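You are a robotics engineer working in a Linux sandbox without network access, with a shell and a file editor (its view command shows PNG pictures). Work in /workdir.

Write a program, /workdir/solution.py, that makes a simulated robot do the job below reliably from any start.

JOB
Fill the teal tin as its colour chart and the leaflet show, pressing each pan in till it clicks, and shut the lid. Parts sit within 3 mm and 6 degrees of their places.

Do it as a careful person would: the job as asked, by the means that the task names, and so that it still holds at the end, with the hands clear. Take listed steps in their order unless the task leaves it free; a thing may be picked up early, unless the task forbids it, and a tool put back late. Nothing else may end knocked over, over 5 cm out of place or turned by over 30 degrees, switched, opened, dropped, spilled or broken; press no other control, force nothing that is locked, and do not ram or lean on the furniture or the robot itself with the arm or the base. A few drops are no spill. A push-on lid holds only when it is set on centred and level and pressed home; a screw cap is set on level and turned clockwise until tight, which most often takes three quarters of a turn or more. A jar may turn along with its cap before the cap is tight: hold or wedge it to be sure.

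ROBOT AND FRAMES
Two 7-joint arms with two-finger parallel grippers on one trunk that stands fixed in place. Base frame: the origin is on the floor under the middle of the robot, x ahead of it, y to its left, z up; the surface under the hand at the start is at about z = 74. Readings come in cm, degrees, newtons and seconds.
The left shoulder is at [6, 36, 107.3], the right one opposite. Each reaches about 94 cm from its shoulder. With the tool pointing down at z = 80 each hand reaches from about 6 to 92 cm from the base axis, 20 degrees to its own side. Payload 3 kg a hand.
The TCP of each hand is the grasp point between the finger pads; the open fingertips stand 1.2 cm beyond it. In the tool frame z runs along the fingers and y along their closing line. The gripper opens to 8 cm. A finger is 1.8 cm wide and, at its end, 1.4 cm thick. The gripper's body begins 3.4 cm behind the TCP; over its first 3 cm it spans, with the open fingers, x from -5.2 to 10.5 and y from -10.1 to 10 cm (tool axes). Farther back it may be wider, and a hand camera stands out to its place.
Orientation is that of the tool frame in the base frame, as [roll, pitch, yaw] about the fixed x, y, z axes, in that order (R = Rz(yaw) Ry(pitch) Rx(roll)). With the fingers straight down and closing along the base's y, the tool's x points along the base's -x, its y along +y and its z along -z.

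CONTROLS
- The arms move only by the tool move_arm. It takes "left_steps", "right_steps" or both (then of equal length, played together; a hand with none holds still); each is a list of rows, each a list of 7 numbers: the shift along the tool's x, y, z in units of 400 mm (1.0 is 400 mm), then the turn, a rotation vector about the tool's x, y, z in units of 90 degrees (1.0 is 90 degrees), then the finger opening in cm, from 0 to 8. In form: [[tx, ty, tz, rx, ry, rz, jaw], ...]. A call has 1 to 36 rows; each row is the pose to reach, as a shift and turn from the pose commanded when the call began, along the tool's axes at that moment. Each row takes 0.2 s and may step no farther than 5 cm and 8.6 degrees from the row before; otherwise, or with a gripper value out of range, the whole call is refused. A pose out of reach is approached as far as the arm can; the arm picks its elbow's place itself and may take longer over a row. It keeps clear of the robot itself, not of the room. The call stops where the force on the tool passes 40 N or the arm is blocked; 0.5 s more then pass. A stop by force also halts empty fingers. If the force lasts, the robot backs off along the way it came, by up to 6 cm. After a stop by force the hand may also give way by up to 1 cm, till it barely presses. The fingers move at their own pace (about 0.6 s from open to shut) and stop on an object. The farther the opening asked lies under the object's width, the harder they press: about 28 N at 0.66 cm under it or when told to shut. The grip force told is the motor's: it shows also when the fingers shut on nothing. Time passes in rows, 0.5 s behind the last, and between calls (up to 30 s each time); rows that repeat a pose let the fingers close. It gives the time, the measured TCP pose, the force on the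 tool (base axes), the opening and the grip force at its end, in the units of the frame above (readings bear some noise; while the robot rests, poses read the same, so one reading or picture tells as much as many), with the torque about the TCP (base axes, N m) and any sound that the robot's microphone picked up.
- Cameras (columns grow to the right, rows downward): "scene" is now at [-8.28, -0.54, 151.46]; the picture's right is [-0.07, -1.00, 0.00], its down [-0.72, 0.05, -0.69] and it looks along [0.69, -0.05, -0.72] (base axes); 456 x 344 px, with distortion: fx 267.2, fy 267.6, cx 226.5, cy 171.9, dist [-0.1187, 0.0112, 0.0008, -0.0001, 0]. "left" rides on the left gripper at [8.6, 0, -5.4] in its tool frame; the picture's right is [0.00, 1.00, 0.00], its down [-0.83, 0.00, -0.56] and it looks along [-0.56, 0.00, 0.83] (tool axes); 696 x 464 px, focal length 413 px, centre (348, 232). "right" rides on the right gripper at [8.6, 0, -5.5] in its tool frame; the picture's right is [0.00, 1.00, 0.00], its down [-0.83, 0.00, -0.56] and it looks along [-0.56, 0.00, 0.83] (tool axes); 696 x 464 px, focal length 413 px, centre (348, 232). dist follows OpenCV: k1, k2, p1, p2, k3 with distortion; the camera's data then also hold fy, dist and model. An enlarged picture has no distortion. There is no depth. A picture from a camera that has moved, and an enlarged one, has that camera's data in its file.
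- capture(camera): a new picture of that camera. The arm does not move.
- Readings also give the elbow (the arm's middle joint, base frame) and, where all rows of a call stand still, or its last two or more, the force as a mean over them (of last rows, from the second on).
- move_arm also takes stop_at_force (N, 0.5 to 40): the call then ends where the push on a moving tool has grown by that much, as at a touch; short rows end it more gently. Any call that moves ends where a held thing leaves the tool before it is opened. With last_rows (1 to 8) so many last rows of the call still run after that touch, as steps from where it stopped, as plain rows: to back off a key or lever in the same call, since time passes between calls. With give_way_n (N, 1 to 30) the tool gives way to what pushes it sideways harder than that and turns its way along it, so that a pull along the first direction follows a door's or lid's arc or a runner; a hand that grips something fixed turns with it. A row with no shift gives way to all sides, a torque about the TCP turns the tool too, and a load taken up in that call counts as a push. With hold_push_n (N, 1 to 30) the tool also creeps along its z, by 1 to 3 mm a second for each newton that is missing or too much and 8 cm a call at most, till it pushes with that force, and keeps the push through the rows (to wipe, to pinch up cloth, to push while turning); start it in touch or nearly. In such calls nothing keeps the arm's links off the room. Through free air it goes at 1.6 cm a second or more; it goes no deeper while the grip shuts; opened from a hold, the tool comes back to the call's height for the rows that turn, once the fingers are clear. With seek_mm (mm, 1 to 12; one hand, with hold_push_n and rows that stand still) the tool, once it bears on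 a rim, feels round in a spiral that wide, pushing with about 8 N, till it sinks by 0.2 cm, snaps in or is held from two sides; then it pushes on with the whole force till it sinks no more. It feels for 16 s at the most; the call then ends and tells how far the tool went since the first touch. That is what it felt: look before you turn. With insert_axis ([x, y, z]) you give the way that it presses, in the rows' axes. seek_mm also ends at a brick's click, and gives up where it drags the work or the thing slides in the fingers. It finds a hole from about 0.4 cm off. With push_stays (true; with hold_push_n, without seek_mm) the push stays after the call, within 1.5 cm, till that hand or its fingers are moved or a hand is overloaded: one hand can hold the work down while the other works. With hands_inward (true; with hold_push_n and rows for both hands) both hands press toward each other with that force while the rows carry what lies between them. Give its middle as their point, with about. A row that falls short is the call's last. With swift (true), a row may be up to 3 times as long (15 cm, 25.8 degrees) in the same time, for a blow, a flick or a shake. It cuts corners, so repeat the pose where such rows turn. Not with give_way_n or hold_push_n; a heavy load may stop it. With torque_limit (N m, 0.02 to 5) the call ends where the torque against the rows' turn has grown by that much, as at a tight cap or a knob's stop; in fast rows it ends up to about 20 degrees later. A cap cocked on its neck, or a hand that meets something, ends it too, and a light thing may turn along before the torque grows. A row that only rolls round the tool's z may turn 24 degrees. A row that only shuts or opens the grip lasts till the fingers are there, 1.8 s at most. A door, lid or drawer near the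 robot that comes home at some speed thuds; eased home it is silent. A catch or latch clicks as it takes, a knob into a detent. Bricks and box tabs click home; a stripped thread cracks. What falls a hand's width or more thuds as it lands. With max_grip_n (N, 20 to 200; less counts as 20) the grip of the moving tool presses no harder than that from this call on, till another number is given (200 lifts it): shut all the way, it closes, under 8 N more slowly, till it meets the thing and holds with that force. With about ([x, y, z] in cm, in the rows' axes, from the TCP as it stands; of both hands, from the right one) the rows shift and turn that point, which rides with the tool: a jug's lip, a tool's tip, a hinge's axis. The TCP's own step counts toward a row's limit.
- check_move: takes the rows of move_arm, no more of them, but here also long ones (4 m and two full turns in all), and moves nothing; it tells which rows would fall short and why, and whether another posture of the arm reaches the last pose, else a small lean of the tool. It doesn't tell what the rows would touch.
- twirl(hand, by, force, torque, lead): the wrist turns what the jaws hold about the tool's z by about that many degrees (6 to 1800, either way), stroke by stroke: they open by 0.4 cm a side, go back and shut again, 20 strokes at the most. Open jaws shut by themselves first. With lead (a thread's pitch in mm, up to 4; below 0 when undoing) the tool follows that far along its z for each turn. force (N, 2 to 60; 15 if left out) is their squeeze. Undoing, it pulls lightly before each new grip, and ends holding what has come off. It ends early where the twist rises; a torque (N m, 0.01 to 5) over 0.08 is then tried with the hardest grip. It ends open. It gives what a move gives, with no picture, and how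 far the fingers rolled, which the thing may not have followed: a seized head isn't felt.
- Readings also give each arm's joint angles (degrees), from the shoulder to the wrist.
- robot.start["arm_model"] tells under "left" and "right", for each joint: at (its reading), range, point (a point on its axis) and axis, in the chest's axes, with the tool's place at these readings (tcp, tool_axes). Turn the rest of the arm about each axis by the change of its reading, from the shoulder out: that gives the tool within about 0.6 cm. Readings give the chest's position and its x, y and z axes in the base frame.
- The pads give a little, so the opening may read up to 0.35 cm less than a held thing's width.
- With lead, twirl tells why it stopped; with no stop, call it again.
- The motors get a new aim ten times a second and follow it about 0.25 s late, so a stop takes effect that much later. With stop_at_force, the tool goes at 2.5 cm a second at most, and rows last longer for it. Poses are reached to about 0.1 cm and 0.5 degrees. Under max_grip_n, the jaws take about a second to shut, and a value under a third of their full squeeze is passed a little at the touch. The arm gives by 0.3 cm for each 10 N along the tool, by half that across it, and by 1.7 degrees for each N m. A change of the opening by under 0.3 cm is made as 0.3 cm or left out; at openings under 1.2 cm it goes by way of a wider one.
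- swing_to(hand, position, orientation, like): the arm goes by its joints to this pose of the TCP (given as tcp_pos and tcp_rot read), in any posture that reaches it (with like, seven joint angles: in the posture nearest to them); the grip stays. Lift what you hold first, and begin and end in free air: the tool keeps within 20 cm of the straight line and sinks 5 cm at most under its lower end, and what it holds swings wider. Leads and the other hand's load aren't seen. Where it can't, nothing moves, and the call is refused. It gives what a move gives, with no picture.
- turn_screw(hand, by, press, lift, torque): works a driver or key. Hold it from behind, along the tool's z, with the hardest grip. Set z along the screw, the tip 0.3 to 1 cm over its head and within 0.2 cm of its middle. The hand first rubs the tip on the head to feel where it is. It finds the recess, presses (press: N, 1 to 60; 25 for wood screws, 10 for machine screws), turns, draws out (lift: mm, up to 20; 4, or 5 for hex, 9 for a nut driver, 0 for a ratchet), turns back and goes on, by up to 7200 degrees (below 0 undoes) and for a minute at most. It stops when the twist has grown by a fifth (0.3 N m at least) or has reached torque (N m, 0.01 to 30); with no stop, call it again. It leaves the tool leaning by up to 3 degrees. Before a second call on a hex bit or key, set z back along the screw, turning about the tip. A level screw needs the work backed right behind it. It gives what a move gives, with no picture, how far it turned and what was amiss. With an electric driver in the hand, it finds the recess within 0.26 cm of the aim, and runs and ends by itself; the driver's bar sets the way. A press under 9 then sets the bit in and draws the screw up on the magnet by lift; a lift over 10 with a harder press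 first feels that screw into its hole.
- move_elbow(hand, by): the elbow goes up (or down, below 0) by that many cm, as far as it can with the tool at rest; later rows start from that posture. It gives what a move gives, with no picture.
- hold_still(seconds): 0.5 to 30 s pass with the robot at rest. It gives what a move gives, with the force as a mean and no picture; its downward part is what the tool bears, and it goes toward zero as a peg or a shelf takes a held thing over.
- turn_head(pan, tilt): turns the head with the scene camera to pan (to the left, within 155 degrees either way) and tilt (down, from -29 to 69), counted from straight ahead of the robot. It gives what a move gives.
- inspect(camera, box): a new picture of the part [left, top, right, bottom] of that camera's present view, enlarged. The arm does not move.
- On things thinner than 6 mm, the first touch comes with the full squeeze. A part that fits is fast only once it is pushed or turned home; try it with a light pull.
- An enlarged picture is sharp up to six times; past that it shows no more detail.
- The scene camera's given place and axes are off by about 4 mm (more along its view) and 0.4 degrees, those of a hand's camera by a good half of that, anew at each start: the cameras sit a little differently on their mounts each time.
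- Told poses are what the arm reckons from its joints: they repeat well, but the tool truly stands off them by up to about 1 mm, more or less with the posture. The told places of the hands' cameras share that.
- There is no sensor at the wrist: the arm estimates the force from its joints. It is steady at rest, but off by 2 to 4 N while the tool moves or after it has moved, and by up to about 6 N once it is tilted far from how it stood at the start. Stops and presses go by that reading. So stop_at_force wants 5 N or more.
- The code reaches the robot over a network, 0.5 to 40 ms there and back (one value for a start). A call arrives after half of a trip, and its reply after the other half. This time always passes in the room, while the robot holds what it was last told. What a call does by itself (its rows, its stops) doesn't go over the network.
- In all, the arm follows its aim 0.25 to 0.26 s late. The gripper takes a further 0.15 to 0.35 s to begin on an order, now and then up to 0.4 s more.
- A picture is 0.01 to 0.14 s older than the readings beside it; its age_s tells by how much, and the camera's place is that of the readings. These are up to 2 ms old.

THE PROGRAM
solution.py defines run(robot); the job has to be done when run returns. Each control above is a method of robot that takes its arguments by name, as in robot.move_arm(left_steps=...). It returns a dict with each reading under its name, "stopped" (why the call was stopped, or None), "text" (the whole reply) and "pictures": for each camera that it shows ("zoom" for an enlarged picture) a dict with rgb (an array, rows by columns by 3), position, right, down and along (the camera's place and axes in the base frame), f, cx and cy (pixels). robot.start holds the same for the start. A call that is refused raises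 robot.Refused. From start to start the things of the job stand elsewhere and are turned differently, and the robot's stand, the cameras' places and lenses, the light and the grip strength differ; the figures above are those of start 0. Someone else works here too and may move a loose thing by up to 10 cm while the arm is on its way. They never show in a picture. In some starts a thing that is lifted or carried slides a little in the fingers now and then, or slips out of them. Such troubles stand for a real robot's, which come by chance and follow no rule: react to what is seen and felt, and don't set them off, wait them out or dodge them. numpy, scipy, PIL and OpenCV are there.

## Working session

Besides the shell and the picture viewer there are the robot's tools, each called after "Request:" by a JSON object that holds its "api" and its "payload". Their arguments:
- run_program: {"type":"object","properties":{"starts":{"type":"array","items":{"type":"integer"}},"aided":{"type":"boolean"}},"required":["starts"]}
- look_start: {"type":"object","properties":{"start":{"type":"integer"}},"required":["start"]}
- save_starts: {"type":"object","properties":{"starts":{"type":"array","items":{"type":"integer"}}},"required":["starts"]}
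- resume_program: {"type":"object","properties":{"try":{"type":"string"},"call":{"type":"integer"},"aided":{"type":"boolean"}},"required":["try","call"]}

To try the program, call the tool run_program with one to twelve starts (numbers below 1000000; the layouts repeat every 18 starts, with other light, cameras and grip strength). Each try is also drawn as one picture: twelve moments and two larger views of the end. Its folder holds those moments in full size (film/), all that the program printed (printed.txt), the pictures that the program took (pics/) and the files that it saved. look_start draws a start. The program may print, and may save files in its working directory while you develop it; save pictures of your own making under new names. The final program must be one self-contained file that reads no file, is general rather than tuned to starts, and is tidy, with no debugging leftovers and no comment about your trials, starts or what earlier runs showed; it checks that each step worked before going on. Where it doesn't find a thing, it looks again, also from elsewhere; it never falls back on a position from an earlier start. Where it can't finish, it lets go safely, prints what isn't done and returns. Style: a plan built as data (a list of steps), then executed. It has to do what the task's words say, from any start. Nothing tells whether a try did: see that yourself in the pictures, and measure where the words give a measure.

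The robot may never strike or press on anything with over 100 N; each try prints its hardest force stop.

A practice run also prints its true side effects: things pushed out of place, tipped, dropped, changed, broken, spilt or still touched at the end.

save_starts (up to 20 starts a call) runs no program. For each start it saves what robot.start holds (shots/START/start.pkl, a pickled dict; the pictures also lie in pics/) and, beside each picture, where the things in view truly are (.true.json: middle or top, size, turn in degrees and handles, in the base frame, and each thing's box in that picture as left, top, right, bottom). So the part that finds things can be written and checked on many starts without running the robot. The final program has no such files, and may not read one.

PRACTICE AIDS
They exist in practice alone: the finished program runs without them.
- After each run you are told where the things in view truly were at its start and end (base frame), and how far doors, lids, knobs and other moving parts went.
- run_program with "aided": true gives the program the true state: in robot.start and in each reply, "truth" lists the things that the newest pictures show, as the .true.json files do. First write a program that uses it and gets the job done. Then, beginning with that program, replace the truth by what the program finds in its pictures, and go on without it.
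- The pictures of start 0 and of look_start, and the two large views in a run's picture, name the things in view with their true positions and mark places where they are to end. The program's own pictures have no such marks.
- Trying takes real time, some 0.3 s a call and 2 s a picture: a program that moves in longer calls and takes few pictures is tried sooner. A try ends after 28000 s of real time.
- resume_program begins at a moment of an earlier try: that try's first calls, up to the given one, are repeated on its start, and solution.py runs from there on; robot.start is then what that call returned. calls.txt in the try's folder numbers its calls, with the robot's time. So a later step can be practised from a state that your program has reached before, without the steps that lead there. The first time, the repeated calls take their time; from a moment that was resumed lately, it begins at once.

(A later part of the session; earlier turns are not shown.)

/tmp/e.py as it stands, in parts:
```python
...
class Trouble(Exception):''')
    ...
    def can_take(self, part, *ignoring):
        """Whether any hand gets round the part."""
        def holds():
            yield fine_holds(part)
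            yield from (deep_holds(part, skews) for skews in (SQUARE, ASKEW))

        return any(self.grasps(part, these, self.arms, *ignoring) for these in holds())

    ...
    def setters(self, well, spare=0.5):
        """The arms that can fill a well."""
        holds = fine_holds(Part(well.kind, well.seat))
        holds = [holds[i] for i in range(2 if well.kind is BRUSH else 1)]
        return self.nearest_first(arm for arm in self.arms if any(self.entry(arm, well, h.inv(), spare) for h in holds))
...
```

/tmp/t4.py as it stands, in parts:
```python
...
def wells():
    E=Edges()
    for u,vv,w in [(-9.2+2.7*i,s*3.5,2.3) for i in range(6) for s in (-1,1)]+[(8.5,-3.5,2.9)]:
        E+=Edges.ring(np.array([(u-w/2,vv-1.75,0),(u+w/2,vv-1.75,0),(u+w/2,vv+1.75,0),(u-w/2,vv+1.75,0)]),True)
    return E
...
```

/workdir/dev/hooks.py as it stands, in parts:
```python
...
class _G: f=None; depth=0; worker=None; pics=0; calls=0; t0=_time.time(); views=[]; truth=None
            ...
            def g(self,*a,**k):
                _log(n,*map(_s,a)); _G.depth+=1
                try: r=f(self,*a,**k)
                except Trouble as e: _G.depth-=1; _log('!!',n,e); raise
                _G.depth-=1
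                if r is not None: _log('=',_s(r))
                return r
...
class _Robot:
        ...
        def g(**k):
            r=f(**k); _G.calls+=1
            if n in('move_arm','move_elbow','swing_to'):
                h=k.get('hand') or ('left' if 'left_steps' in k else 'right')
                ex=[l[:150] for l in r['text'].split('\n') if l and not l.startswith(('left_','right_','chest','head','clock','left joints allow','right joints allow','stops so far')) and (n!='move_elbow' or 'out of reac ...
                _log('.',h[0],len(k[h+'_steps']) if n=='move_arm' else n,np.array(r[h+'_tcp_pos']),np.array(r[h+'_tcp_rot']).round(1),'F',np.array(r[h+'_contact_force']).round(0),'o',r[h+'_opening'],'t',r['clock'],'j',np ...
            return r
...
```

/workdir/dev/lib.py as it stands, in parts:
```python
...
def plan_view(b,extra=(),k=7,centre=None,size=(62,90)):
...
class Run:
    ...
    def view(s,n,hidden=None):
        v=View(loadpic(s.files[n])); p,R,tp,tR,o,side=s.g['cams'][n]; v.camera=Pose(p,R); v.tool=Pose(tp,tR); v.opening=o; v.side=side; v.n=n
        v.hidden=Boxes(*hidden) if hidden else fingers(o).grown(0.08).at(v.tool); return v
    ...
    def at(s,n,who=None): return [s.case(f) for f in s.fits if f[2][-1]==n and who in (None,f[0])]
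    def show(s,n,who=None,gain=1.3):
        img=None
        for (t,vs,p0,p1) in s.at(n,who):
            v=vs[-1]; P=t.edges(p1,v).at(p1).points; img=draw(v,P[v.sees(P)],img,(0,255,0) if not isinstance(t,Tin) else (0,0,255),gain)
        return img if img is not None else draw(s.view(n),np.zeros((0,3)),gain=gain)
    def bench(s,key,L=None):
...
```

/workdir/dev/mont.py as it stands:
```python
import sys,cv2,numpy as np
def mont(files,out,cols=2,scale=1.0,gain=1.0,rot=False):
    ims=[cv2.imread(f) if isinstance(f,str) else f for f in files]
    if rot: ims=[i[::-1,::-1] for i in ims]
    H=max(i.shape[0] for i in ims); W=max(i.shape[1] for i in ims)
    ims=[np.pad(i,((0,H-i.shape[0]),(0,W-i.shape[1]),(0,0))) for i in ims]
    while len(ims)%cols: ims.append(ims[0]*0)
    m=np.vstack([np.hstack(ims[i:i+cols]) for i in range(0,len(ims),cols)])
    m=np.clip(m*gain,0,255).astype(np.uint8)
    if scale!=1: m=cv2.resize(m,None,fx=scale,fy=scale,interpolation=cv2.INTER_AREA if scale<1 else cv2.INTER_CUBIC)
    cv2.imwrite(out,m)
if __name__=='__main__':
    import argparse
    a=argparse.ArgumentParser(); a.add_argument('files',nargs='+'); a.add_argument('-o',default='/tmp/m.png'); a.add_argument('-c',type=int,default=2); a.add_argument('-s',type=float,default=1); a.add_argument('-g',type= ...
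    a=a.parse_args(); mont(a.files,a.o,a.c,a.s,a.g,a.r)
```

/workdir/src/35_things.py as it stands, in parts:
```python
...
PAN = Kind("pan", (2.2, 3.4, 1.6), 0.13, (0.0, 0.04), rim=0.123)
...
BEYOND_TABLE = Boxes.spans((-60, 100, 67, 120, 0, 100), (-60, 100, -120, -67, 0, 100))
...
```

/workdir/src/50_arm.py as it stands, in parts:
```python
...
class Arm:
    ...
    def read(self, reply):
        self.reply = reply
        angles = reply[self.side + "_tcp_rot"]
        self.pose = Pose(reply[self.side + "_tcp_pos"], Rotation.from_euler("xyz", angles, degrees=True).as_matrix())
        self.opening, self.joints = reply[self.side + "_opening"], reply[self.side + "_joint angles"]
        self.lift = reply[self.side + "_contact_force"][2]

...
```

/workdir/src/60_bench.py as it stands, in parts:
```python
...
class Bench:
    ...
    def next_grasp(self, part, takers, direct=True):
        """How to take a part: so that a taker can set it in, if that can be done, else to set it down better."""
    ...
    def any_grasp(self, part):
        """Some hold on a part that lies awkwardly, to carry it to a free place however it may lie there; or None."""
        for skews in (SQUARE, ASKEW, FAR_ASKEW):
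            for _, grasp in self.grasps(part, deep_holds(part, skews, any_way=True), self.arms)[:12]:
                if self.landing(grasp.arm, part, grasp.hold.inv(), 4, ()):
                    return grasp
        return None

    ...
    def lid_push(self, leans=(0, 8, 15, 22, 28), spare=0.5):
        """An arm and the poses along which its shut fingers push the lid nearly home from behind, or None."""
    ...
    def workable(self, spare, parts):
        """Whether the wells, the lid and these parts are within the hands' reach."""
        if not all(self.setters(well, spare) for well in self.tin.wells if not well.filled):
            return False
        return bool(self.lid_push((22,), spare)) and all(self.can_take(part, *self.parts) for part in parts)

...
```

Request:
{"api": "run_program", "payload": {"starts": [38,39,41]}}

```text
start 38: the program ran to its end; ended at 3987 s after 1477 calls; force stops 0; side effects: none; picture: runs/017_start38/film.png
truly, at the start (base frame, cm): teal tin middle [78.9, -17.7, 74.8], turned 163.0 degrees; white eraser middle [76.0, -51.2, 75.2], turned 37.0 degrees; travel brush middle [85.6, -40.5, 76.2], turned -90.0 degrees; large green pan middle [68.3, 16.1, 75.4], turned -86.0 degrees; large red pan middle [66.1, 9.9, 75.4], turned 174.0 degrees; large grey pan middle [84.2, -1.2, 75.2], turned 95.0 degrees; large blue pan middle [78.9, 18.9, 75.4], turned 16.0 degrees; large yellow pan middle [73.8, 19.3, 75.4], turned -163.0 degrees; large brown pan middle [76.3, 2.9, 75.4], turned -86.0 degrees; large pink pan middle [84.4, 19.8, 75.3], turned -118.0 degrees; large black pan middle [83.1, 8.0, 75.4], turned 151.0 degrees; large teal pan middle [80.3, 13.9, 75.4], turned -99.0 degrees; large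 purple pan middle [70.1, -45.9, 75.4], turned -128.0 degrees; large beige pan middle [81.1, -36.2, 75.4], turned 75.0 degrees; large orange pan middle [67.7, -51.5, 75.2], turned -145.0 degrees; round gold pan middle [70.6, -40.3, 75.4], turned -67.0 degrees
truly, at the end (base frame, cm): teal tin middle [70.7, -25.2, 74.8], turned 175.0 degrees; white eraser middle [73.9, -55.3, 75.2], turned 40.0 degrees; travel brush middle [84.2, -44.7, 76.2], turned -94.0 degrees; large green pan middle [77.5, -22.3, 75.1], turned 175.0 degrees; large red pan middle [74.2, -29.0, 75.1], turned -5.0 degrees; large grey pan middle [84.2, -1.2, 75.2], turned 95.0 degrees; large blue pan middle [66.1, -28.4, 75.1], turned 175.0 degrees; large yellow pan middle [79.6, -29.5, 75.1], turned -5.0 degrees; large brown pan middle [76.3, 2.9, 75.4], turned -86.0 degrees; large pink pan middle [71.5, -28.8, 75.1], turned -5.0 degrees; large black pan middle [83.1, 8.0, 75.4], turned 152.0 degrees; large teal pan middle [80.2, -22.5, 75.1], turned -5.0 degrees; large purple pan middle [68.8, -28.6, 75.1], turned -4.0 degrees; large orange pan middle [76.9, -29.2, 75.1], turned 175.0 degrees; round gold pan middle [69.4, -43.2, 75.4], turned -72.0 degrees; teal tin lid middle [69.7, -37.0, 80.3], turned to 125.0 degrees (shut 0.0, open 125.0)
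truly, parts that move: teal tin lid turns from 0 (shut) to 125 (open) degrees: 125 at the start, 125 to 125 on the way, 125 at the end
set in the back row, pan 5: the pan is not where it was
set in the back row, pan 5: the right hand finds no free way
set in the back row, pan 5: the right hand finds no free way
set in the front row, pan 3: the part for the front row, pan 3 does not get there
set in the front row, pan 3: the part for the front row, pan 3 does not get there
set in the front row, pan 3: the fingers have met the tin
set in the front row, pan 3: the part for the front row, pan 3 does not get there
set in the front row, pan 3: the part for the front row, pan 3 does not get there
set in the front row, pan 3: the fingers have met the tin
set in the front row, pan 3: the fingers have met the tin
set in the front row, pan 3: the part for the front row, pan 3 does not get there
Not done: set in the front row, pan 3; press in the front row, pan 3; set in the front row, pan 4; press in the front row, pan 4; set in the front row, pan 5; press in the front row, pan 5; set in the front row, pan 6; press in the front row, pan 6; set in the eraser; set in the round pan; press in the round pan; set in the brush; find the filled tin; lower the lid; press the lid shut
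calls 1477 real 3411 s

start 39: the program ran to its end; ended at 887 s after 643 calls; force stops 0; side effects: none; picture: runs/017_start39/film.png
truly, at the start (base frame, cm): teal tin middle [64.2, -17.1, 74.8], turned 96.0 degrees; white eraser middle [58.8, -44.8, 75.4], turned 88.0 degrees; travel brush middle [70.6, -40.5, 76.2], turned -90.0 degrees; large green pan middle [53.0, 16.5, 75.4], turned 38.0 degrees; large red pan middle [62.3, -1.4, 75.2], turned -96.0 degrees; large grey pan middle [51.9, -2.2, 75.1], turned 37.0 degrees; large blue pan middle [63.2, 16.1, 75.4], turned -82.0 degrees; large yellow pan middle [55.0, 10.3, 75.4], turned 138.0 degrees; large brown pan middle [69.9, 3.1, 75.4], turned -137.0 degrees; large pink pan middle [72.6, 21.7, 75.1], turned -94.0 degrees; large black pan middle [71.3, 9.6, 75.4], turned -87.0 degrees; large teal pan middle [69.6, -1.9, 75.1], turned -71.0 degrees; large purple pan middle [52.0, -32.9, 75.4], turned -172.0 degrees; large beige pan middle [66.8, -45.1, 75.4], turned 37.0 degrees; large orange pan middle [54.8, -51.8, 74.8], turned -86.0 degrees; round gold pan middle [59.8, -33.4, 75.4], turned 14.0 degrees
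truly, at the end (base frame, cm): teal tin middle [66.0, -17.4, 74.8], turned 96.0 degrees; white eraser middle [68.6, -8.5, 75.1], turned -83.0 degrees; travel brush middle [66.0, -17.4, 75.5], turned 97.0 degrees; large green pan middle [70.2, -23.5, 75.1], turned 97.0 degrees; large red pan middle [63.0, -21.6, 75.1], turned -84.0 degrees; large grey pan middle [69.3, -15.4, 75.1], turned 96.0 degrees; large blue pan middle [62.1, -13.5, 75.1], turned 96.0 degrees; large yellow pan middle [63.6, -26.9, 75.1], turned -84.0 degrees; large brown pan middle [69.6, -18.1, 75.1], turned -85.0 degrees; large pink pan middle [62.7, -18.9, 75.1], turned 96.0 degrees; large black pan middle [69.0, -12.8, 75.1], turned 97.0 degrees; large teal pan middle [70.5, -26.2, 75.1], turned -84.0 degrees; large purple pan middle [62.4, -16.2, 75.1], turned -84.0 degrees; large beige pan middle [69.9, -20.8, 75.1], turned 96.0 degrees; large orange pan middle [63.3, -24.3, 75.1], turned 96.0 degrees; round gold pan middle [61.6, -9.4, 75.1], turned -105.0 degrees
set in the round pan: the round pan has not dropped into its place
The tin is filled and shut.
calls 643 real 410 s

start 41: the program ran to its end; ended at 886 s after 732 calls; force stops 0; side effects: none; picture: runs/017_start41/film.png
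truly, at the start (base frame, cm): teal tin middle [66.3, -11.6, 74.8], turned 4.0 degrees; white eraser middle [64.2, -38.0, 75.4], turned -55.0 degrees; travel brush middle [75.6, -35.5, 76.2], turned -90.0 degrees; large green pan middle [66.3, 8.7, 75.4], turned -77.0 degrees; large red pan middle [69.4, 15.7, 75.4], turned 89.0 degrees; large grey pan middle [58.1, 9.5, 75.4], turned 27.0 degrees; large blue pan middle [66.7, 23.3, 75.4], turned -168.0 degrees; large yellow pan middle [64.8, 4.7, 75.4], turned 99.0 degrees; large brown pan middle [75.9, 5.2, 75.4], turned -132.0 degrees; large pink pan middle [57.8, 24.4, 75.4], turned -126.0 degrees; large black pan middle [60.6, 14.9, 75.4], turned 134.0 degrees; large teal pan middle [71.3, 4.2, 75.3], turned -8.0 degrees; large purple pan middle [61.8, -28.2, 75.4], turned -45.0 degrees; large beige pan middle [57.8, -35.5, 75.4], turned -86.0 degrees; large orange pan middle [65.5, -47.4, 74.8], turned -87.0 degrees; round gold pan middle [70.7, -30.7, 75.4], turned -96.0 degrees
truly, at the end (base frame, cm): teal tin middle [66.1, -13.7, 74.8], turned -3.0 degrees; white eraser middle [64.2, -38.0, 75.4], turned -55.0 degrees; travel brush middle [75.6, -35.5, 76.2], turned -90.0 degrees; large green pan middle [66.3, 8.7, 75.4], turned -77.0 degrees; large red pan middle [69.4, 15.7, 75.4], turned 89.0 degrees; large grey pan middle [58.1, 9.5, 75.4], turned 27.0 degrees; large blue pan middle [66.7, 23.3, 75.4], turned -168.0 degrees; large yellow pan middle [64.8, 4.7, 75.4], turned 99.0 degrees; large brown pan middle [75.9, 5.2, 75.4], turned -132.0 degrees; large pink pan middle [57.8, 24.4, 75.4], turned -126.0 degrees; large black pan middle [62.5, 15.5, 75.4], turned 132.0 degrees; large teal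 pan middle [71.3, 4.2, 75.3], turned -7.0 degrees; large purple pan middle [61.8, -28.2, 75.4], turned -45.0 degrees; large beige pan middle [57.8, -35.5, 75.4], turned -86.0 degrees; large orange pan middle [65.5, -47.4, 74.8], turned -87.0 degrees; round gold pan middle [70.7, -30.7, 75.4], turned -96.0 degrees
set in the back row, pan 1: the part for the back row, pan 1 does not get there
set in the back row, pan 1: the part for the back row, pan 1 does not get there
set in the back row, pan 1: the part for the back row, pan 1 does not get there
set in the back row, pan 1: the part for the back row, pan 1 does not get there
set in the back row, pan 1: the part for the back row, pan 1 does not get there
set in the back row, pan 1: the part for the back row, pan 1 does not get there
set in the back row, pan 1: the part for the back row, pan 1 does not get there
set in the back row, pan 1: the part for the back row, pan 1 does not get there
Not done: set in the back row, pan 1; press in the back row, pan 1; set in the back row, pan 2; press in the back row, pan 2; set in the back row, pan 3; press in the back row, pan 3; set in the back row, pan 4; press in the back row, pan 4; set in the back row, pan 5; press in the back row, pan 5; set in the back row, pan 6; press in the back row, pan 6; set in the front row, pan 1; press in the front row, pan 1; set in the front row, pan 2; press in the front row, pan 2; set in the front row, pan 3; press in the front row, pan 3; set in the front row, pan 4; press in the front row, pan 4; set in the front row, pan 5; press in the front row, pan 5; set in the front row, pan 6; press in the front row, pan 6; set in the eraser; set in the round pan; press in the round pan; set in the brush; find the filled tin; lower the lid; press the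 lid shut
calls 732 real 482 s
```

```bash
cd /workdir && cat > dev/lg.sh <<'EOF'
# lg.sh RUN "step text" [count] [skip] [width]
f=$(ls -d /workdir/runs/$1 | tail -1)/log.txt; n=$(grep -n -m1 -- "$2" $f | cut -d: -f1); n=$((n+${4:-0})); sed -n "$n,+${3:-40}p" $f | grep -v "= True" | sed -E 's/^ *[0-9]+ //; s/  +/ /g; s/\[ /[/g; s/; the commanded.*//; s/Fit\(\(/(/; s/ t [0-9.]+ j \[[^]]*\] e \[[^]]*\]//' | cut -c1-${5:-175}
EOF
cat > dev/sk.sh <<'EOF'
# sk.sh RUN "text" [count] : skeleton without moves
f=$(ls -d /workdir/runs/$1 | tail -1)/log.txt; n=$(grep -n -m1 -- "$2" $f | cut -d: -f1); sed -n "$n,\$p" $f | grep -E "STEP|take |put_down|set_in|!!|RELEASE|bring_tin|coax|scan|locate_tin p|stopped|leant" | head -${3:-40} | sed -E 's/^ *[0-9]+ //; s/  +/ /g; s/\[ /[/g; s/; the commanded.*//; s/Fit\(\(/(/; s/ t [0-9.]+ j \[[^]]*\] e \[[^]]*\]//' | cut -c1-${4:-150}
EOF
sh dev/sk.sh '017_start41' 'STEP bring' 26; echo; sh dev/sk.sh '017_start38' 'STEP bring' 6;  sh dev/sk.sh '017_start38' 'STEP set in the back row, pan 5' 14; sh dev/sk.sh '017_start38' 'STEP set in the front row, pan 3' 34
```

```text
c48 #### STEP bring the tin within reach
c48 bring_tin_near
c63 locate_tin p63 ([65.98 -13.64 74.76] y-2.8 t0.1) s1.00 n2608) d [-0.01 -0. 0.03] 0.1
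c63 #### STEP set in the back row, pan 1
c63 take pan([60.47 14.94 75.41] y-46.1 t0.0)[0.2 0.2 0.21] G(right ([0. -0. 1.15] y-90.0 t0.0) 3.5)
c70 put_down [right]
c73 RELEASE back row, pan 1 [4.35 25.54 -0.11] yaw -45.4 tilt 0.4 held [0. -0.01 1.17]
c76 take pan([62.54 15.57 75.43] y-48.1 t0.0)[0.2 0.21 0.22] G(right ([0. -0. 1.15] y-90.0 t0.0) 3.5)
c83 put_down [right]
c86 RELEASE back row, pan 1 [4.35 25.52 -0.1 ] yaw -45.5 tilt 0.4 held [0.02 -0.02 1.23]
c89 take pan([62.52 15.59 75.41] y-47.8 t0.0)[0.2 0.2 0.22] G(right ([0. -0. 1.15] y-90.0 t0.0) 3.5)
c96 put_down [right]
c99 RELEASE back row, pan 1 [4.4 25.49 -0.12] yaw -45.0 tilt 0.0 held [0.01 -0.01 1.13]
c102 take pan([62.58 15.56 75.42] y-47.7 t0.0)[0.21 0.21 0.22] G(right ([0. -0. 1.15] y-90.0 t0.0) 3.5)
c109 put_down [right]
c112 RELEASE back row, pan 1 [4.29 25.49 -0.14] yaw -45.7 tilt 0.2 held [0.01 -0.01 1.13]
c115 take pan([62.45 15.55 75.45] y-48.4 t0.0)[0.2 0.2 0.21] G(right ([0. -0. 1.15] y-90.0 t0.0) 3.5)
c122 put_down [right]
c125 RELEASE back row, pan 1 [4.38 25.54 -0.08] yaw -45.5 tilt 0.4 held [-0.04 -0.02 1.17]
c128 take pan([62.56 15.63 75.43] y-48.1 t0.0)[0.2 0.2 0.21] G(right ([-0. -0. 1.15] y-90.0 t0.0) 3.5)
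c135 put_down [right]
c138 RELEASE back row, pan 1 [4.29 25.51 -0.09] yaw -44.9 tilt 0.1 held [0.03 -0.02 1.11]
c141 !! fill the part for the back row, pan 1 does not get there
c142 take pan([62.48 15.57 75.4 ] y-47.6 t0.0)[0.2 0.2 0.22] G(right ([-0. -0. 1.15] y-90.0 t0.0) 3.5)
c149 put_down [right]
c152 RELEASE back row, pan 1 [4.35 25.46 -0.1 ] yaw -44.9 tilt 0.3 held [0.03 -0.01 1.19]

c50 #### STEP bring the tin within reach
c50 bring_tin_near
c64 locate_tin p64 ([71.49 -21.78 74.8 ] y177.3 t0.2) s0.99 n2603) d [-0. 0. 0.] 0.1
c64 #### STEP set in the back row, pan 1
c64 take pan([73.75 19.28 75.4 ] y16.8 t0.0)[1.03 0.87 0.16] G(left ([0. 0. 1.15] y180.0 t0.0) 4.7)
c74 put_down [right]
c220 #### STEP set in the back row, pan 5
c220 take pan([70.1 -46.07 75.42] y52.6 t0.0)[0.43 0.27 0.63] G(right ([-0.24 0. 1.12] y-180.0 t12.0) 4.7)
c223 !! take the pan is not where it was
c223 !! fill the pan is not where it was
c224 scan [70.1 -46.07 75.03] 0
c232 take pan([75.57 -42.89 75.38] y55.5 t0.0)[0.4 0.23 0.6 ] G(right ([-0.14 -0.44 1.05] y-108.0 t24.0) 4.3)
c232 !! take the right hand finds no free way
c232 !! fill the right hand finds no free way
c232 take pan([75.57 -42.89 75.38] y55.5 t0.0)[0.4 0.23 0.6 ] G(right ([-0.14 -0.44 1.05] y-108.0 t24.0) 4.3)
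c232 !! take the right hand finds no free way
c232 !! fill the right hand finds no free way
c237 locate_tin p237 ([71.72 -21.73 74.82] y177.5 t0.3) s0.98 n1957) d [0. 0.01 0.03] 0.2
c237 take pan([75.57 -42.89 75.38] y55.5 t0.0)[0.4 0.23 0.6 ] G(right ([-0.58 -0.47 1.54] y-166.4 t25.9) 5.3)
c247 put_down [right]
c424 #### STEP set in the front row, pan 3
c424 bring_tin_near
c437 locate_tin p437 ([71.91 -21.52 74.84] y177.6 t0.4) s0.96 n1320) d [-0.01 -0. 0.03] 0.3
c437 bring_tin_near
c450 locate_tin p450 ([71.84 -21.46 74.83] y177.9 t0.4) s0.95 n1320) d [-0.01 0.01 0.03] 0.3
c450 bring_tin_near
c463 locate_tin p463 ([71.81 -21.36 74.83] y178.0 t0.3) s0.96 n1319) d [-0.01 -0.01 0.03] 0.3
c463 bring_tin_near
c476 locate_tin p476 ([71.79 -21.33 74.83] y178.3 t0.3) s0.96 n1319) d [-0. -0.02 0.02] 0.3
c476 bring_tin_near
c489 locate_tin p489 ([71.76 -21.29 74.85] y178.4 t0.4) s0.95 n1320) d [-0.01 0. 0.04] 0.3
c489 bring_tin_near
c502 locate_tin p502 ([71.66 -21.3 74.83] y178.7 t0.4) s0.96 n1320) d [-0.01 0. 0.03] 0.3
c502 bring_tin_near
c517 locate_tin p517 ([71.7 -21.41 74.83] y178.6 t0.4) s0.96 n1320) d [-0.01 0. 0.04] 0.3
c517 bring_tin_near
c530 locate_tin p530 ([71.73 -21.51 74.85] y178.5 t0.3) s0.96 n1317) d [-0.01 -0. 0.04] 0.3
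c530 bring_tin_near
c543 locate_tin p543 ([71.76 -21.63 74.83] y178.2 t0.4) s0.96 n1320) d [-0.01 -0. 0.04] 0.3
c543 bring_tin_near
c556 locate_tin p556 ([71.75 -21.63 74.83] y178.3 t0.3) s0.96 n1318) d [-0.01 -0.01 0.04] 0.3
c556 bring_tin_near
c569 locate_tin p569 ([71.71 -21.82 74.82] y178.6 t0.4) s0.96 n1317) d [-0.02 0.01 0.04] 0.3
c569 bring_tin_near
c582 locate_tin p582 ([71.79 -21.94 74.81] y178.5 t0.4) s0.96 n1318) d [-0.01 0. 0.02] 0.3
c582 !! fill the part for the front row, pan 3 does not get there
c582 bring_tin_near
c595 locate_tin p595 ([71.79 -22.02 74.86] y178.6 t0.4) s0.96 n1319) d [-0.01 -0. 0.06] 0.3
c595 bring_tin_near
c608 locate_tin p608 ([71.78 -22.05 74.84] y178.5 t0.3) s0.96 n1319) d [0.01 0.03 0.09] 0.3
c608 bring_tin_near
c621 locate_tin p621 ([71.7 -22.12 74.83] y178.6 t0.3) s0.95 n1319) d [-0.01 -0. 0.04] 0.3
c621 bring_tin_near
c634 locate_tin p634 ([71.68 -22.22 74.8 ] y178.4 t0.3) s0.96 n1319) d [-0.01 -0.01 0.04] 0.3
```

```bash
cd /workdir && python - <<'EOF'
exec(open('/workdir/dev/lib.py').read())
r=Run('017_start38'); b=r.bench('set in the front row, pan 3'); b.walls=BEYOND_TABLE.at(b.edge)
print(b.tin.pose.p,b.tin.pose.yaw,[ (w.name,[a.side for a in b.setters(w)]) for w in b.tin.wells if not w.filled])
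print(b.workable(0.5,[]), b.lid_push((22,),0.5) is not None)
print([(p.kind.name,p.pose.p.round(1),b.can_take(p,*b.parts)) for p in b.parts])
w=b.tin.wells[8]
p=[p for p in b.parts if abs(p.pose.p[1]+36)<2 and p.kind is PAN][0]
print(p.pose.p,p.pose.yaw,b.next_grasp(p,b.setters(w)),b.any_grasp(p))
im1=plan_view(b)
r=Run('017_start41'); b=r.bench('set in the back row, pan 1')
cv2.imwrite('/tmp/m.png',np.hstack([im1,plan_view(b)]))
EOF
sh dev/lg.sh '017_start38' 'STEP set in the front row, pan 3' 18
```

```text
[ 71.897 -21.613  74.814] 177.39904369544934 [('front row, pan 3', ['right']), ('front row, pan 4', ['right']), ('front row, pan 5', ['right']), ('front row, pan 6', ['right']), ('eraser', ['right']), ('round pan', ['right']), ('brush', ['right'])]
True True
[('pan', array([76.2,  2.8, 75.4]), True), ('pan', array([83. ,  7.9, 75.4]), True), ('pan', array([84.1, -1.4, 75. ]), True), ('round pan', array([ 70.6, -40.4,  75.5]), True), ('pan', array([ 81.1, -36.3,  75.4]), False), ('eraser', array([ 76. , -51.4,  75.3]), True), ('brush', array([ 86.3, -36.5,  75.2]), False)]
[ 81.093 -36.332  75.428] 74.75527653815503 None None
c424 #### STEP set in the front row, pan 3
c424 fill front row, pan 3
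c424 bring_tin_near
c425 . r 14 [72.19 -14.69 79.61] [-179.9 -0.2 -2.7] F [-1. -1. -0.] o 1.29
c426 . r move_elbow [72.22 -14.72 79.61] [-179.8 -0.2 -2.8] F [1. -1. -1.] o 1.29
c427 watch_tin p427 ([71.99 -21.54 74.8 ] y177.3 t0.1) s1.00 n424) d [0.1 0.07 -0.01] 0.2
c428 . r 2 [72.34 -14.66 77.04] [-179.8 0.3 -2.3] F [1. -1. -1.] o 1.29
c429 . r 6 [72.3 -14.62 76.15] [-179.8 0.3 -2.3] F [-0. -2. 0.] o 1.29
c430 . r 3 [72.29 -14.63 76.16] [-179.8 0.3 -2.5] F [-2. -2. 2.] o 0.27
c431 . r 2 [72.23 -14.61 76.16] [179.6 -0.1 -2.5] F [0. -1. 3.] o 0.27
c432 . r 3 [72.23 -14.6 76.05] [179.6 -0.1 -2.5] F [-1. -1. 1.] o 1.26
c433 . r 6 [72.21 -14.63 79.59] [179.6 -0.1 -2.5] F [0. -2. -1.] o 1.26
c433 locate_tin
c434 . r 17 [70.22 -18.01 99.39] [174.5 0.7 -71.5] F [0. -2. -0.] o 8.01
c435 . r 15 [67.32 -22.49 99.43] [-179.8 -14.6 -167.8] F [0. -1. 0.] o 8.01
c437 locate_tin p437 ([71.91 -21.52 74.84] y177.6 t0.4) s0.96 n1320) d [-0.01 -0. 0.03] 0.3
c437 bring_tin_near
c438 . r 17 [70.42 -17.48 99.42] [175.1 1.1 -61.6] F [-0. -1. -1.] o 1.26
c439 . r 16 [72.21 -14.56 79.64] [-179.7 0.2 -2.6] F [0. -2. 1.] o 1.26
```

View /tmp/m.png

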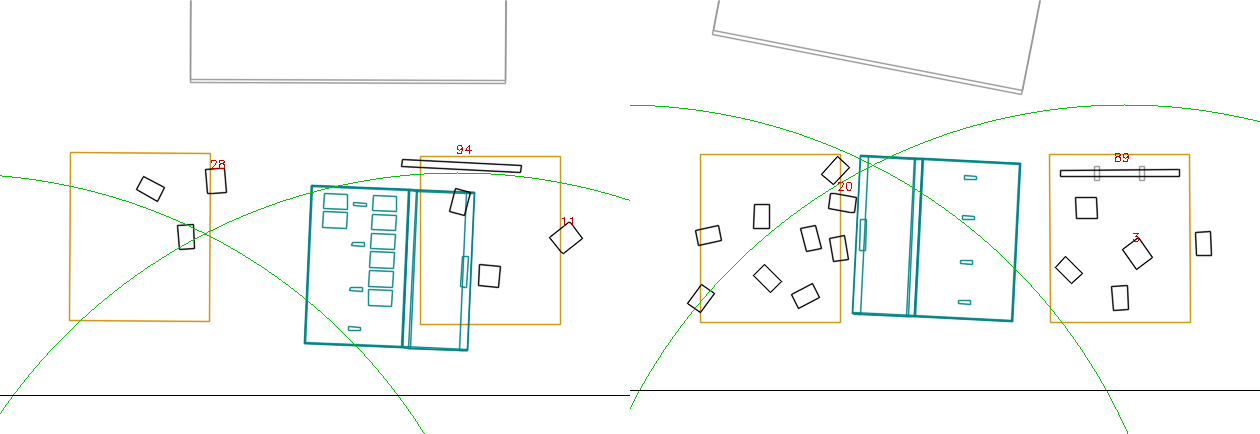

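```bash
cd /workdir && grep -n -A1 "check .* brush" runs/017_start38/log.txt | cut -c1-170 | head; python - <<'EOF'
exec(open('/workdir/dev/lib.py').read())
r=Run('017_start38')
fs=[f for f in r.fits if f[4]=='brush']
n=fs[0][2][-1]
ks=sorted(r.files); i=ks.index(n)
prev=[k for k in ks[:i] if r.view(k).f[0]<450][-1]
print(n,prev)
mont([r.show(prev),r.show(n)],'/tmp/m.png',2,0.9)
EOF
sed -n 95,217p src/30_views.py
```

```text
71:  28 c49     check right brush([ 86.35 -36.5   75.09] y-5.3 t82.2)
72-  29 c50      check p50 Fit(([ 86.31 -36.5   75.16] y-2.9 t85.5) s0.95 n118) d [-0.04  0.    0.07] 4.1

    def __init__(self, points=(), along=(), across=(), signed=()):
        self.points, self.along, self.across = (np.array(a, float).reshape(-1, 3) for a in (points, along, across))
        self.signed = np.broadcast_to(np.array(signed, float), len(self.points))

    @staticmethod
    def line(a, b, across, signed=1, step=0.15, trim=0.1):
        a, b = np.array(a, float), np.array(b, float)
        length = np.linalg.norm(b - a)
        t = np.linspace(trim, length - trim, max(2, round(length / step)))[:, None]
        return Edges(a + unit(b - a) * t, [unit(b - a)] * len(t), [across] * len(t), signed)

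    @staticmethod
    def ring(corners, bright_outside, **how):
        """The sides of a level polygon whose corners run anticlockwise."""
        sides = zip(corners, np.roll(corners, -1, 0))
        way = 1 if bright_outside else -1
        return sum((Edges.line(a, b, way * unit(np.cross(b - a, UP)), **how) for a, b in sides), Edges())

    def _fields(self):
        return self.points, self.along, self.across, self.signed

    def __add__(self, other):
        return Edges(*(np.concatenate(pair) for pair in zip(self._fields(), other._fields())))

    def __getitem__(self, keep):
        return Edges(*(field[keep] for field in self._fields()))

    def __len__(self):
        return len(self.points)

    def at(self, pose):
        return Edges(pose(self.points), self.along @ pose.R.T, self.across @ pose.R.T, self.signed)

    def edges(self, pose, view):
        return self


class Trace:
    """Where one picture shows changes of colour near a thing's edges."""

    PEAKS = 3

    def __init__(self, view, edges, pose, reach):
        world = edges.at(pose)
        seen = view.sees(world.points)
        self.view, self.edges, world = view, edges[seen], world[seen]
        self.scale = view.scale(pose.p)
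        if not len(world):
            return
        uv = view.project(world.points)
        along = unit(view.project(world.points + 0.02 * world.along) - uv)
        normal = along[:, ::-1] * (1, -1)
        side = ((view.project(world.points + 0.02 * world.across) - uv) * normal).sum(1, keepdims=True)
        self.normal, self.origin = normal * np.where(side < 0, -1, 1), uv
        half = int(np.clip(reach * self.scale, 3, 70)) + 2
        steps = np.arange(-half, half + 1.0)
        line = uv[:, None] + steps[:, None] * self.normal[:, None]
        spread = round(np.clip(0.03 * self.scale, 1, 3))
        slope, strength = view.slopes(line, spread * along[:, None])
        brighter = slope @ np.array([0.25, 0.25, 0.5]) > 0
        floor = 0.1 + 2.0 * view.grain(spread)
        strength = strength * (1 - world.signed[:, None] * ~brighter)
        before, here, after = strength[:, :-2], strength[:, 1:-1], strength[:, 2:]
        peaks = np.where((here >= before) & (here > after), here, 0)
        place = steps[2:-2] + np.clip(0.5 * (before - after) / np.minimum(before - 2 * here + after, -1e-6), -0.5, 0.5)
        best = np.argsort(-peaks, 1)[:, :self.PEAKS]
        self.offset = np.take_along_axis(place, best, 1)
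        height = np.take_along_axis(peaks, best, 1)
        self.trust = np.clip(height / floor - 1, 0, 1) * np.sqrt(height / np.maximum(height[:, :1], 1e-6))

    def misfit(self, pose, width):
        """For each edge point: the pixels to the best matching change of colour, and its weight."""
        moved = ((self.view.project(pose(self.edges.points)) - self.origin) * self.normal).sum(1)
        off = self.offset - moved[:, None]
        weight = self.trust / (1 + (off / max(width * self.scale, 0.7)) ** 2) ** 2
        pick = weight.argmax(1)[:, None]
        return np.take_along_axis(off, pick, 1)[:, 0], np.take_along_axis(weight, pick, 1)[:, 0]

    def slopes(self, pose):
        """How each edge point moves across its edge with a shift (cm) and a turn (degrees) of the thing."""
        points = pose(self.edges.points)
        q = (points - self.view.eye) @ self.view.camera.R
        n = self.normal * self.view.f / q[:, 2:]
        shift = np.column_stack([n, -(n * q[:, :2]).sum(1) / q[:, 2]]) @ self.view.camera.R.T
        return np.hstack([shift, np.radians(np.cross(points - pose.p, shift))])


Fit = namedtuple("Fit", "pose score seen spread")
FREE = (3.0, 3.0, 3.0, 30.0, 30.0, 30.0)
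NEARLY_LEVEL = (0.5, 0.5, 0.2, 0.3, 0.3, 2.0)


def fit_edges(thing, pose, views, reaches, slack=FREE, tight=0.025):
    """Moves a thing till its edges lie on those of the pictures.

    thing.edges(pose, view) gives its edges in its own frame; a round thing is not turned about its z.
    `reaches` are the ever narrower search widths; `slack` tells how far it may plausibly lie off `pose`
    (shift and turn, base axes).
    The score is the share of its edges that were met within `tight`.
    """
    prior, stiffness = pose, np.diag(1 / np.array(slack) ** 2)
    traces, normal_matrix = [], stiffness
    for reach in reaches:
        traces = [t for t in (Trace(v, thing.edges(pose, v), pose, reach) for v in views) if len(t.edges)]
        if not traces:
            return Fit(pose, 0.0, 0, np.array(slack))
        for width in (0.6 * reach, 0.4 * reach, 0.25 * reach, 0.2 * reach):
            normal_matrix = stiffness.copy()
            normal_matrix[3:, 3:] += 1e4 * thing.round * np.outer(pose.R[:, 2], pose.R[:, 2])
            pull = stiffness @ np.r_[prior.p - pose.p, rotvec(prior.R @ pose.R.T)]
            for trace in traces:
                off, weight = trace.misfit(pose, width)
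                slopes = trace.slopes(pose)
                weight = weight / max(width * trace.scale, 1.0) ** 2
                normal_matrix += slopes.T @ (slopes * weight[:, None])
                pull += slopes.T @ (off * weight)
            step = np.linalg.solve(normal_matrix, pull)
            pose = Pose(pose.p + step[:3], from_rotvec(step[3:]) @ pose.R)
    met = np.concatenate([t.misfit(pose, max(2 * tight, 2.0 / t.scale))[1] for t in traces])
    return Fit(pose, float(np.minimum(1.5 * met, 1).mean()), len(met), np.sqrt(np.diag(np.linalg.inv(normal_matrix))))

Traceback (most recent call last):
  File "<stdin>", line 6, in <module>
  File "<string>", line 56, in view
KeyError: 12
```

View /tmp/m.png

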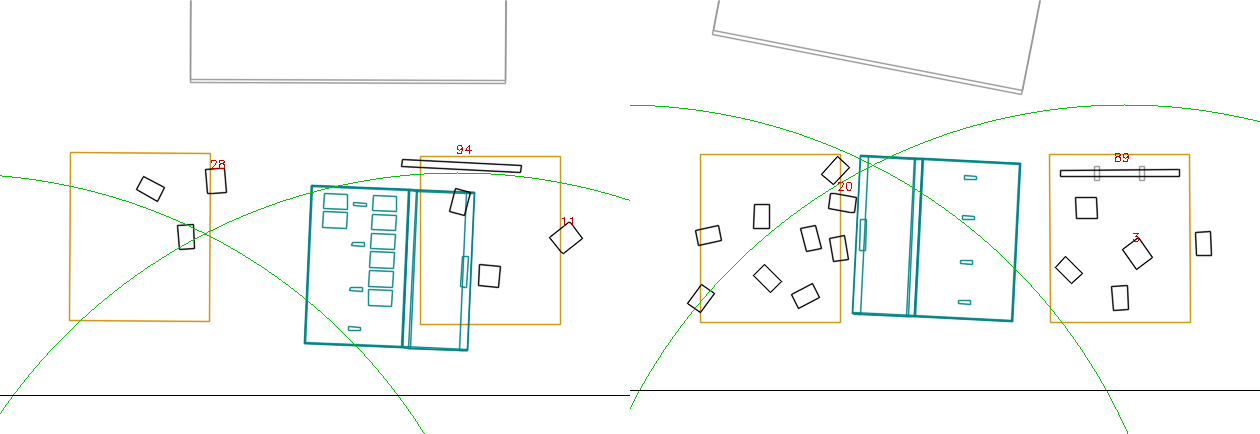

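```bash
cd /workdir && python - <<'EOF'
exec(open('/workdir/dev/lib.py').read())
r=Run('017_start38')
ks=sorted(k for k in r.files if k in r.g['cams'] and k<50)
prev=[k for k in ks if r.view(k).f[0]<450][-1]
print(prev)
mont([r.show(prev),r.show(50)],'/tmp/m2.png',2,0.9)
EOF
```

```text
40
```

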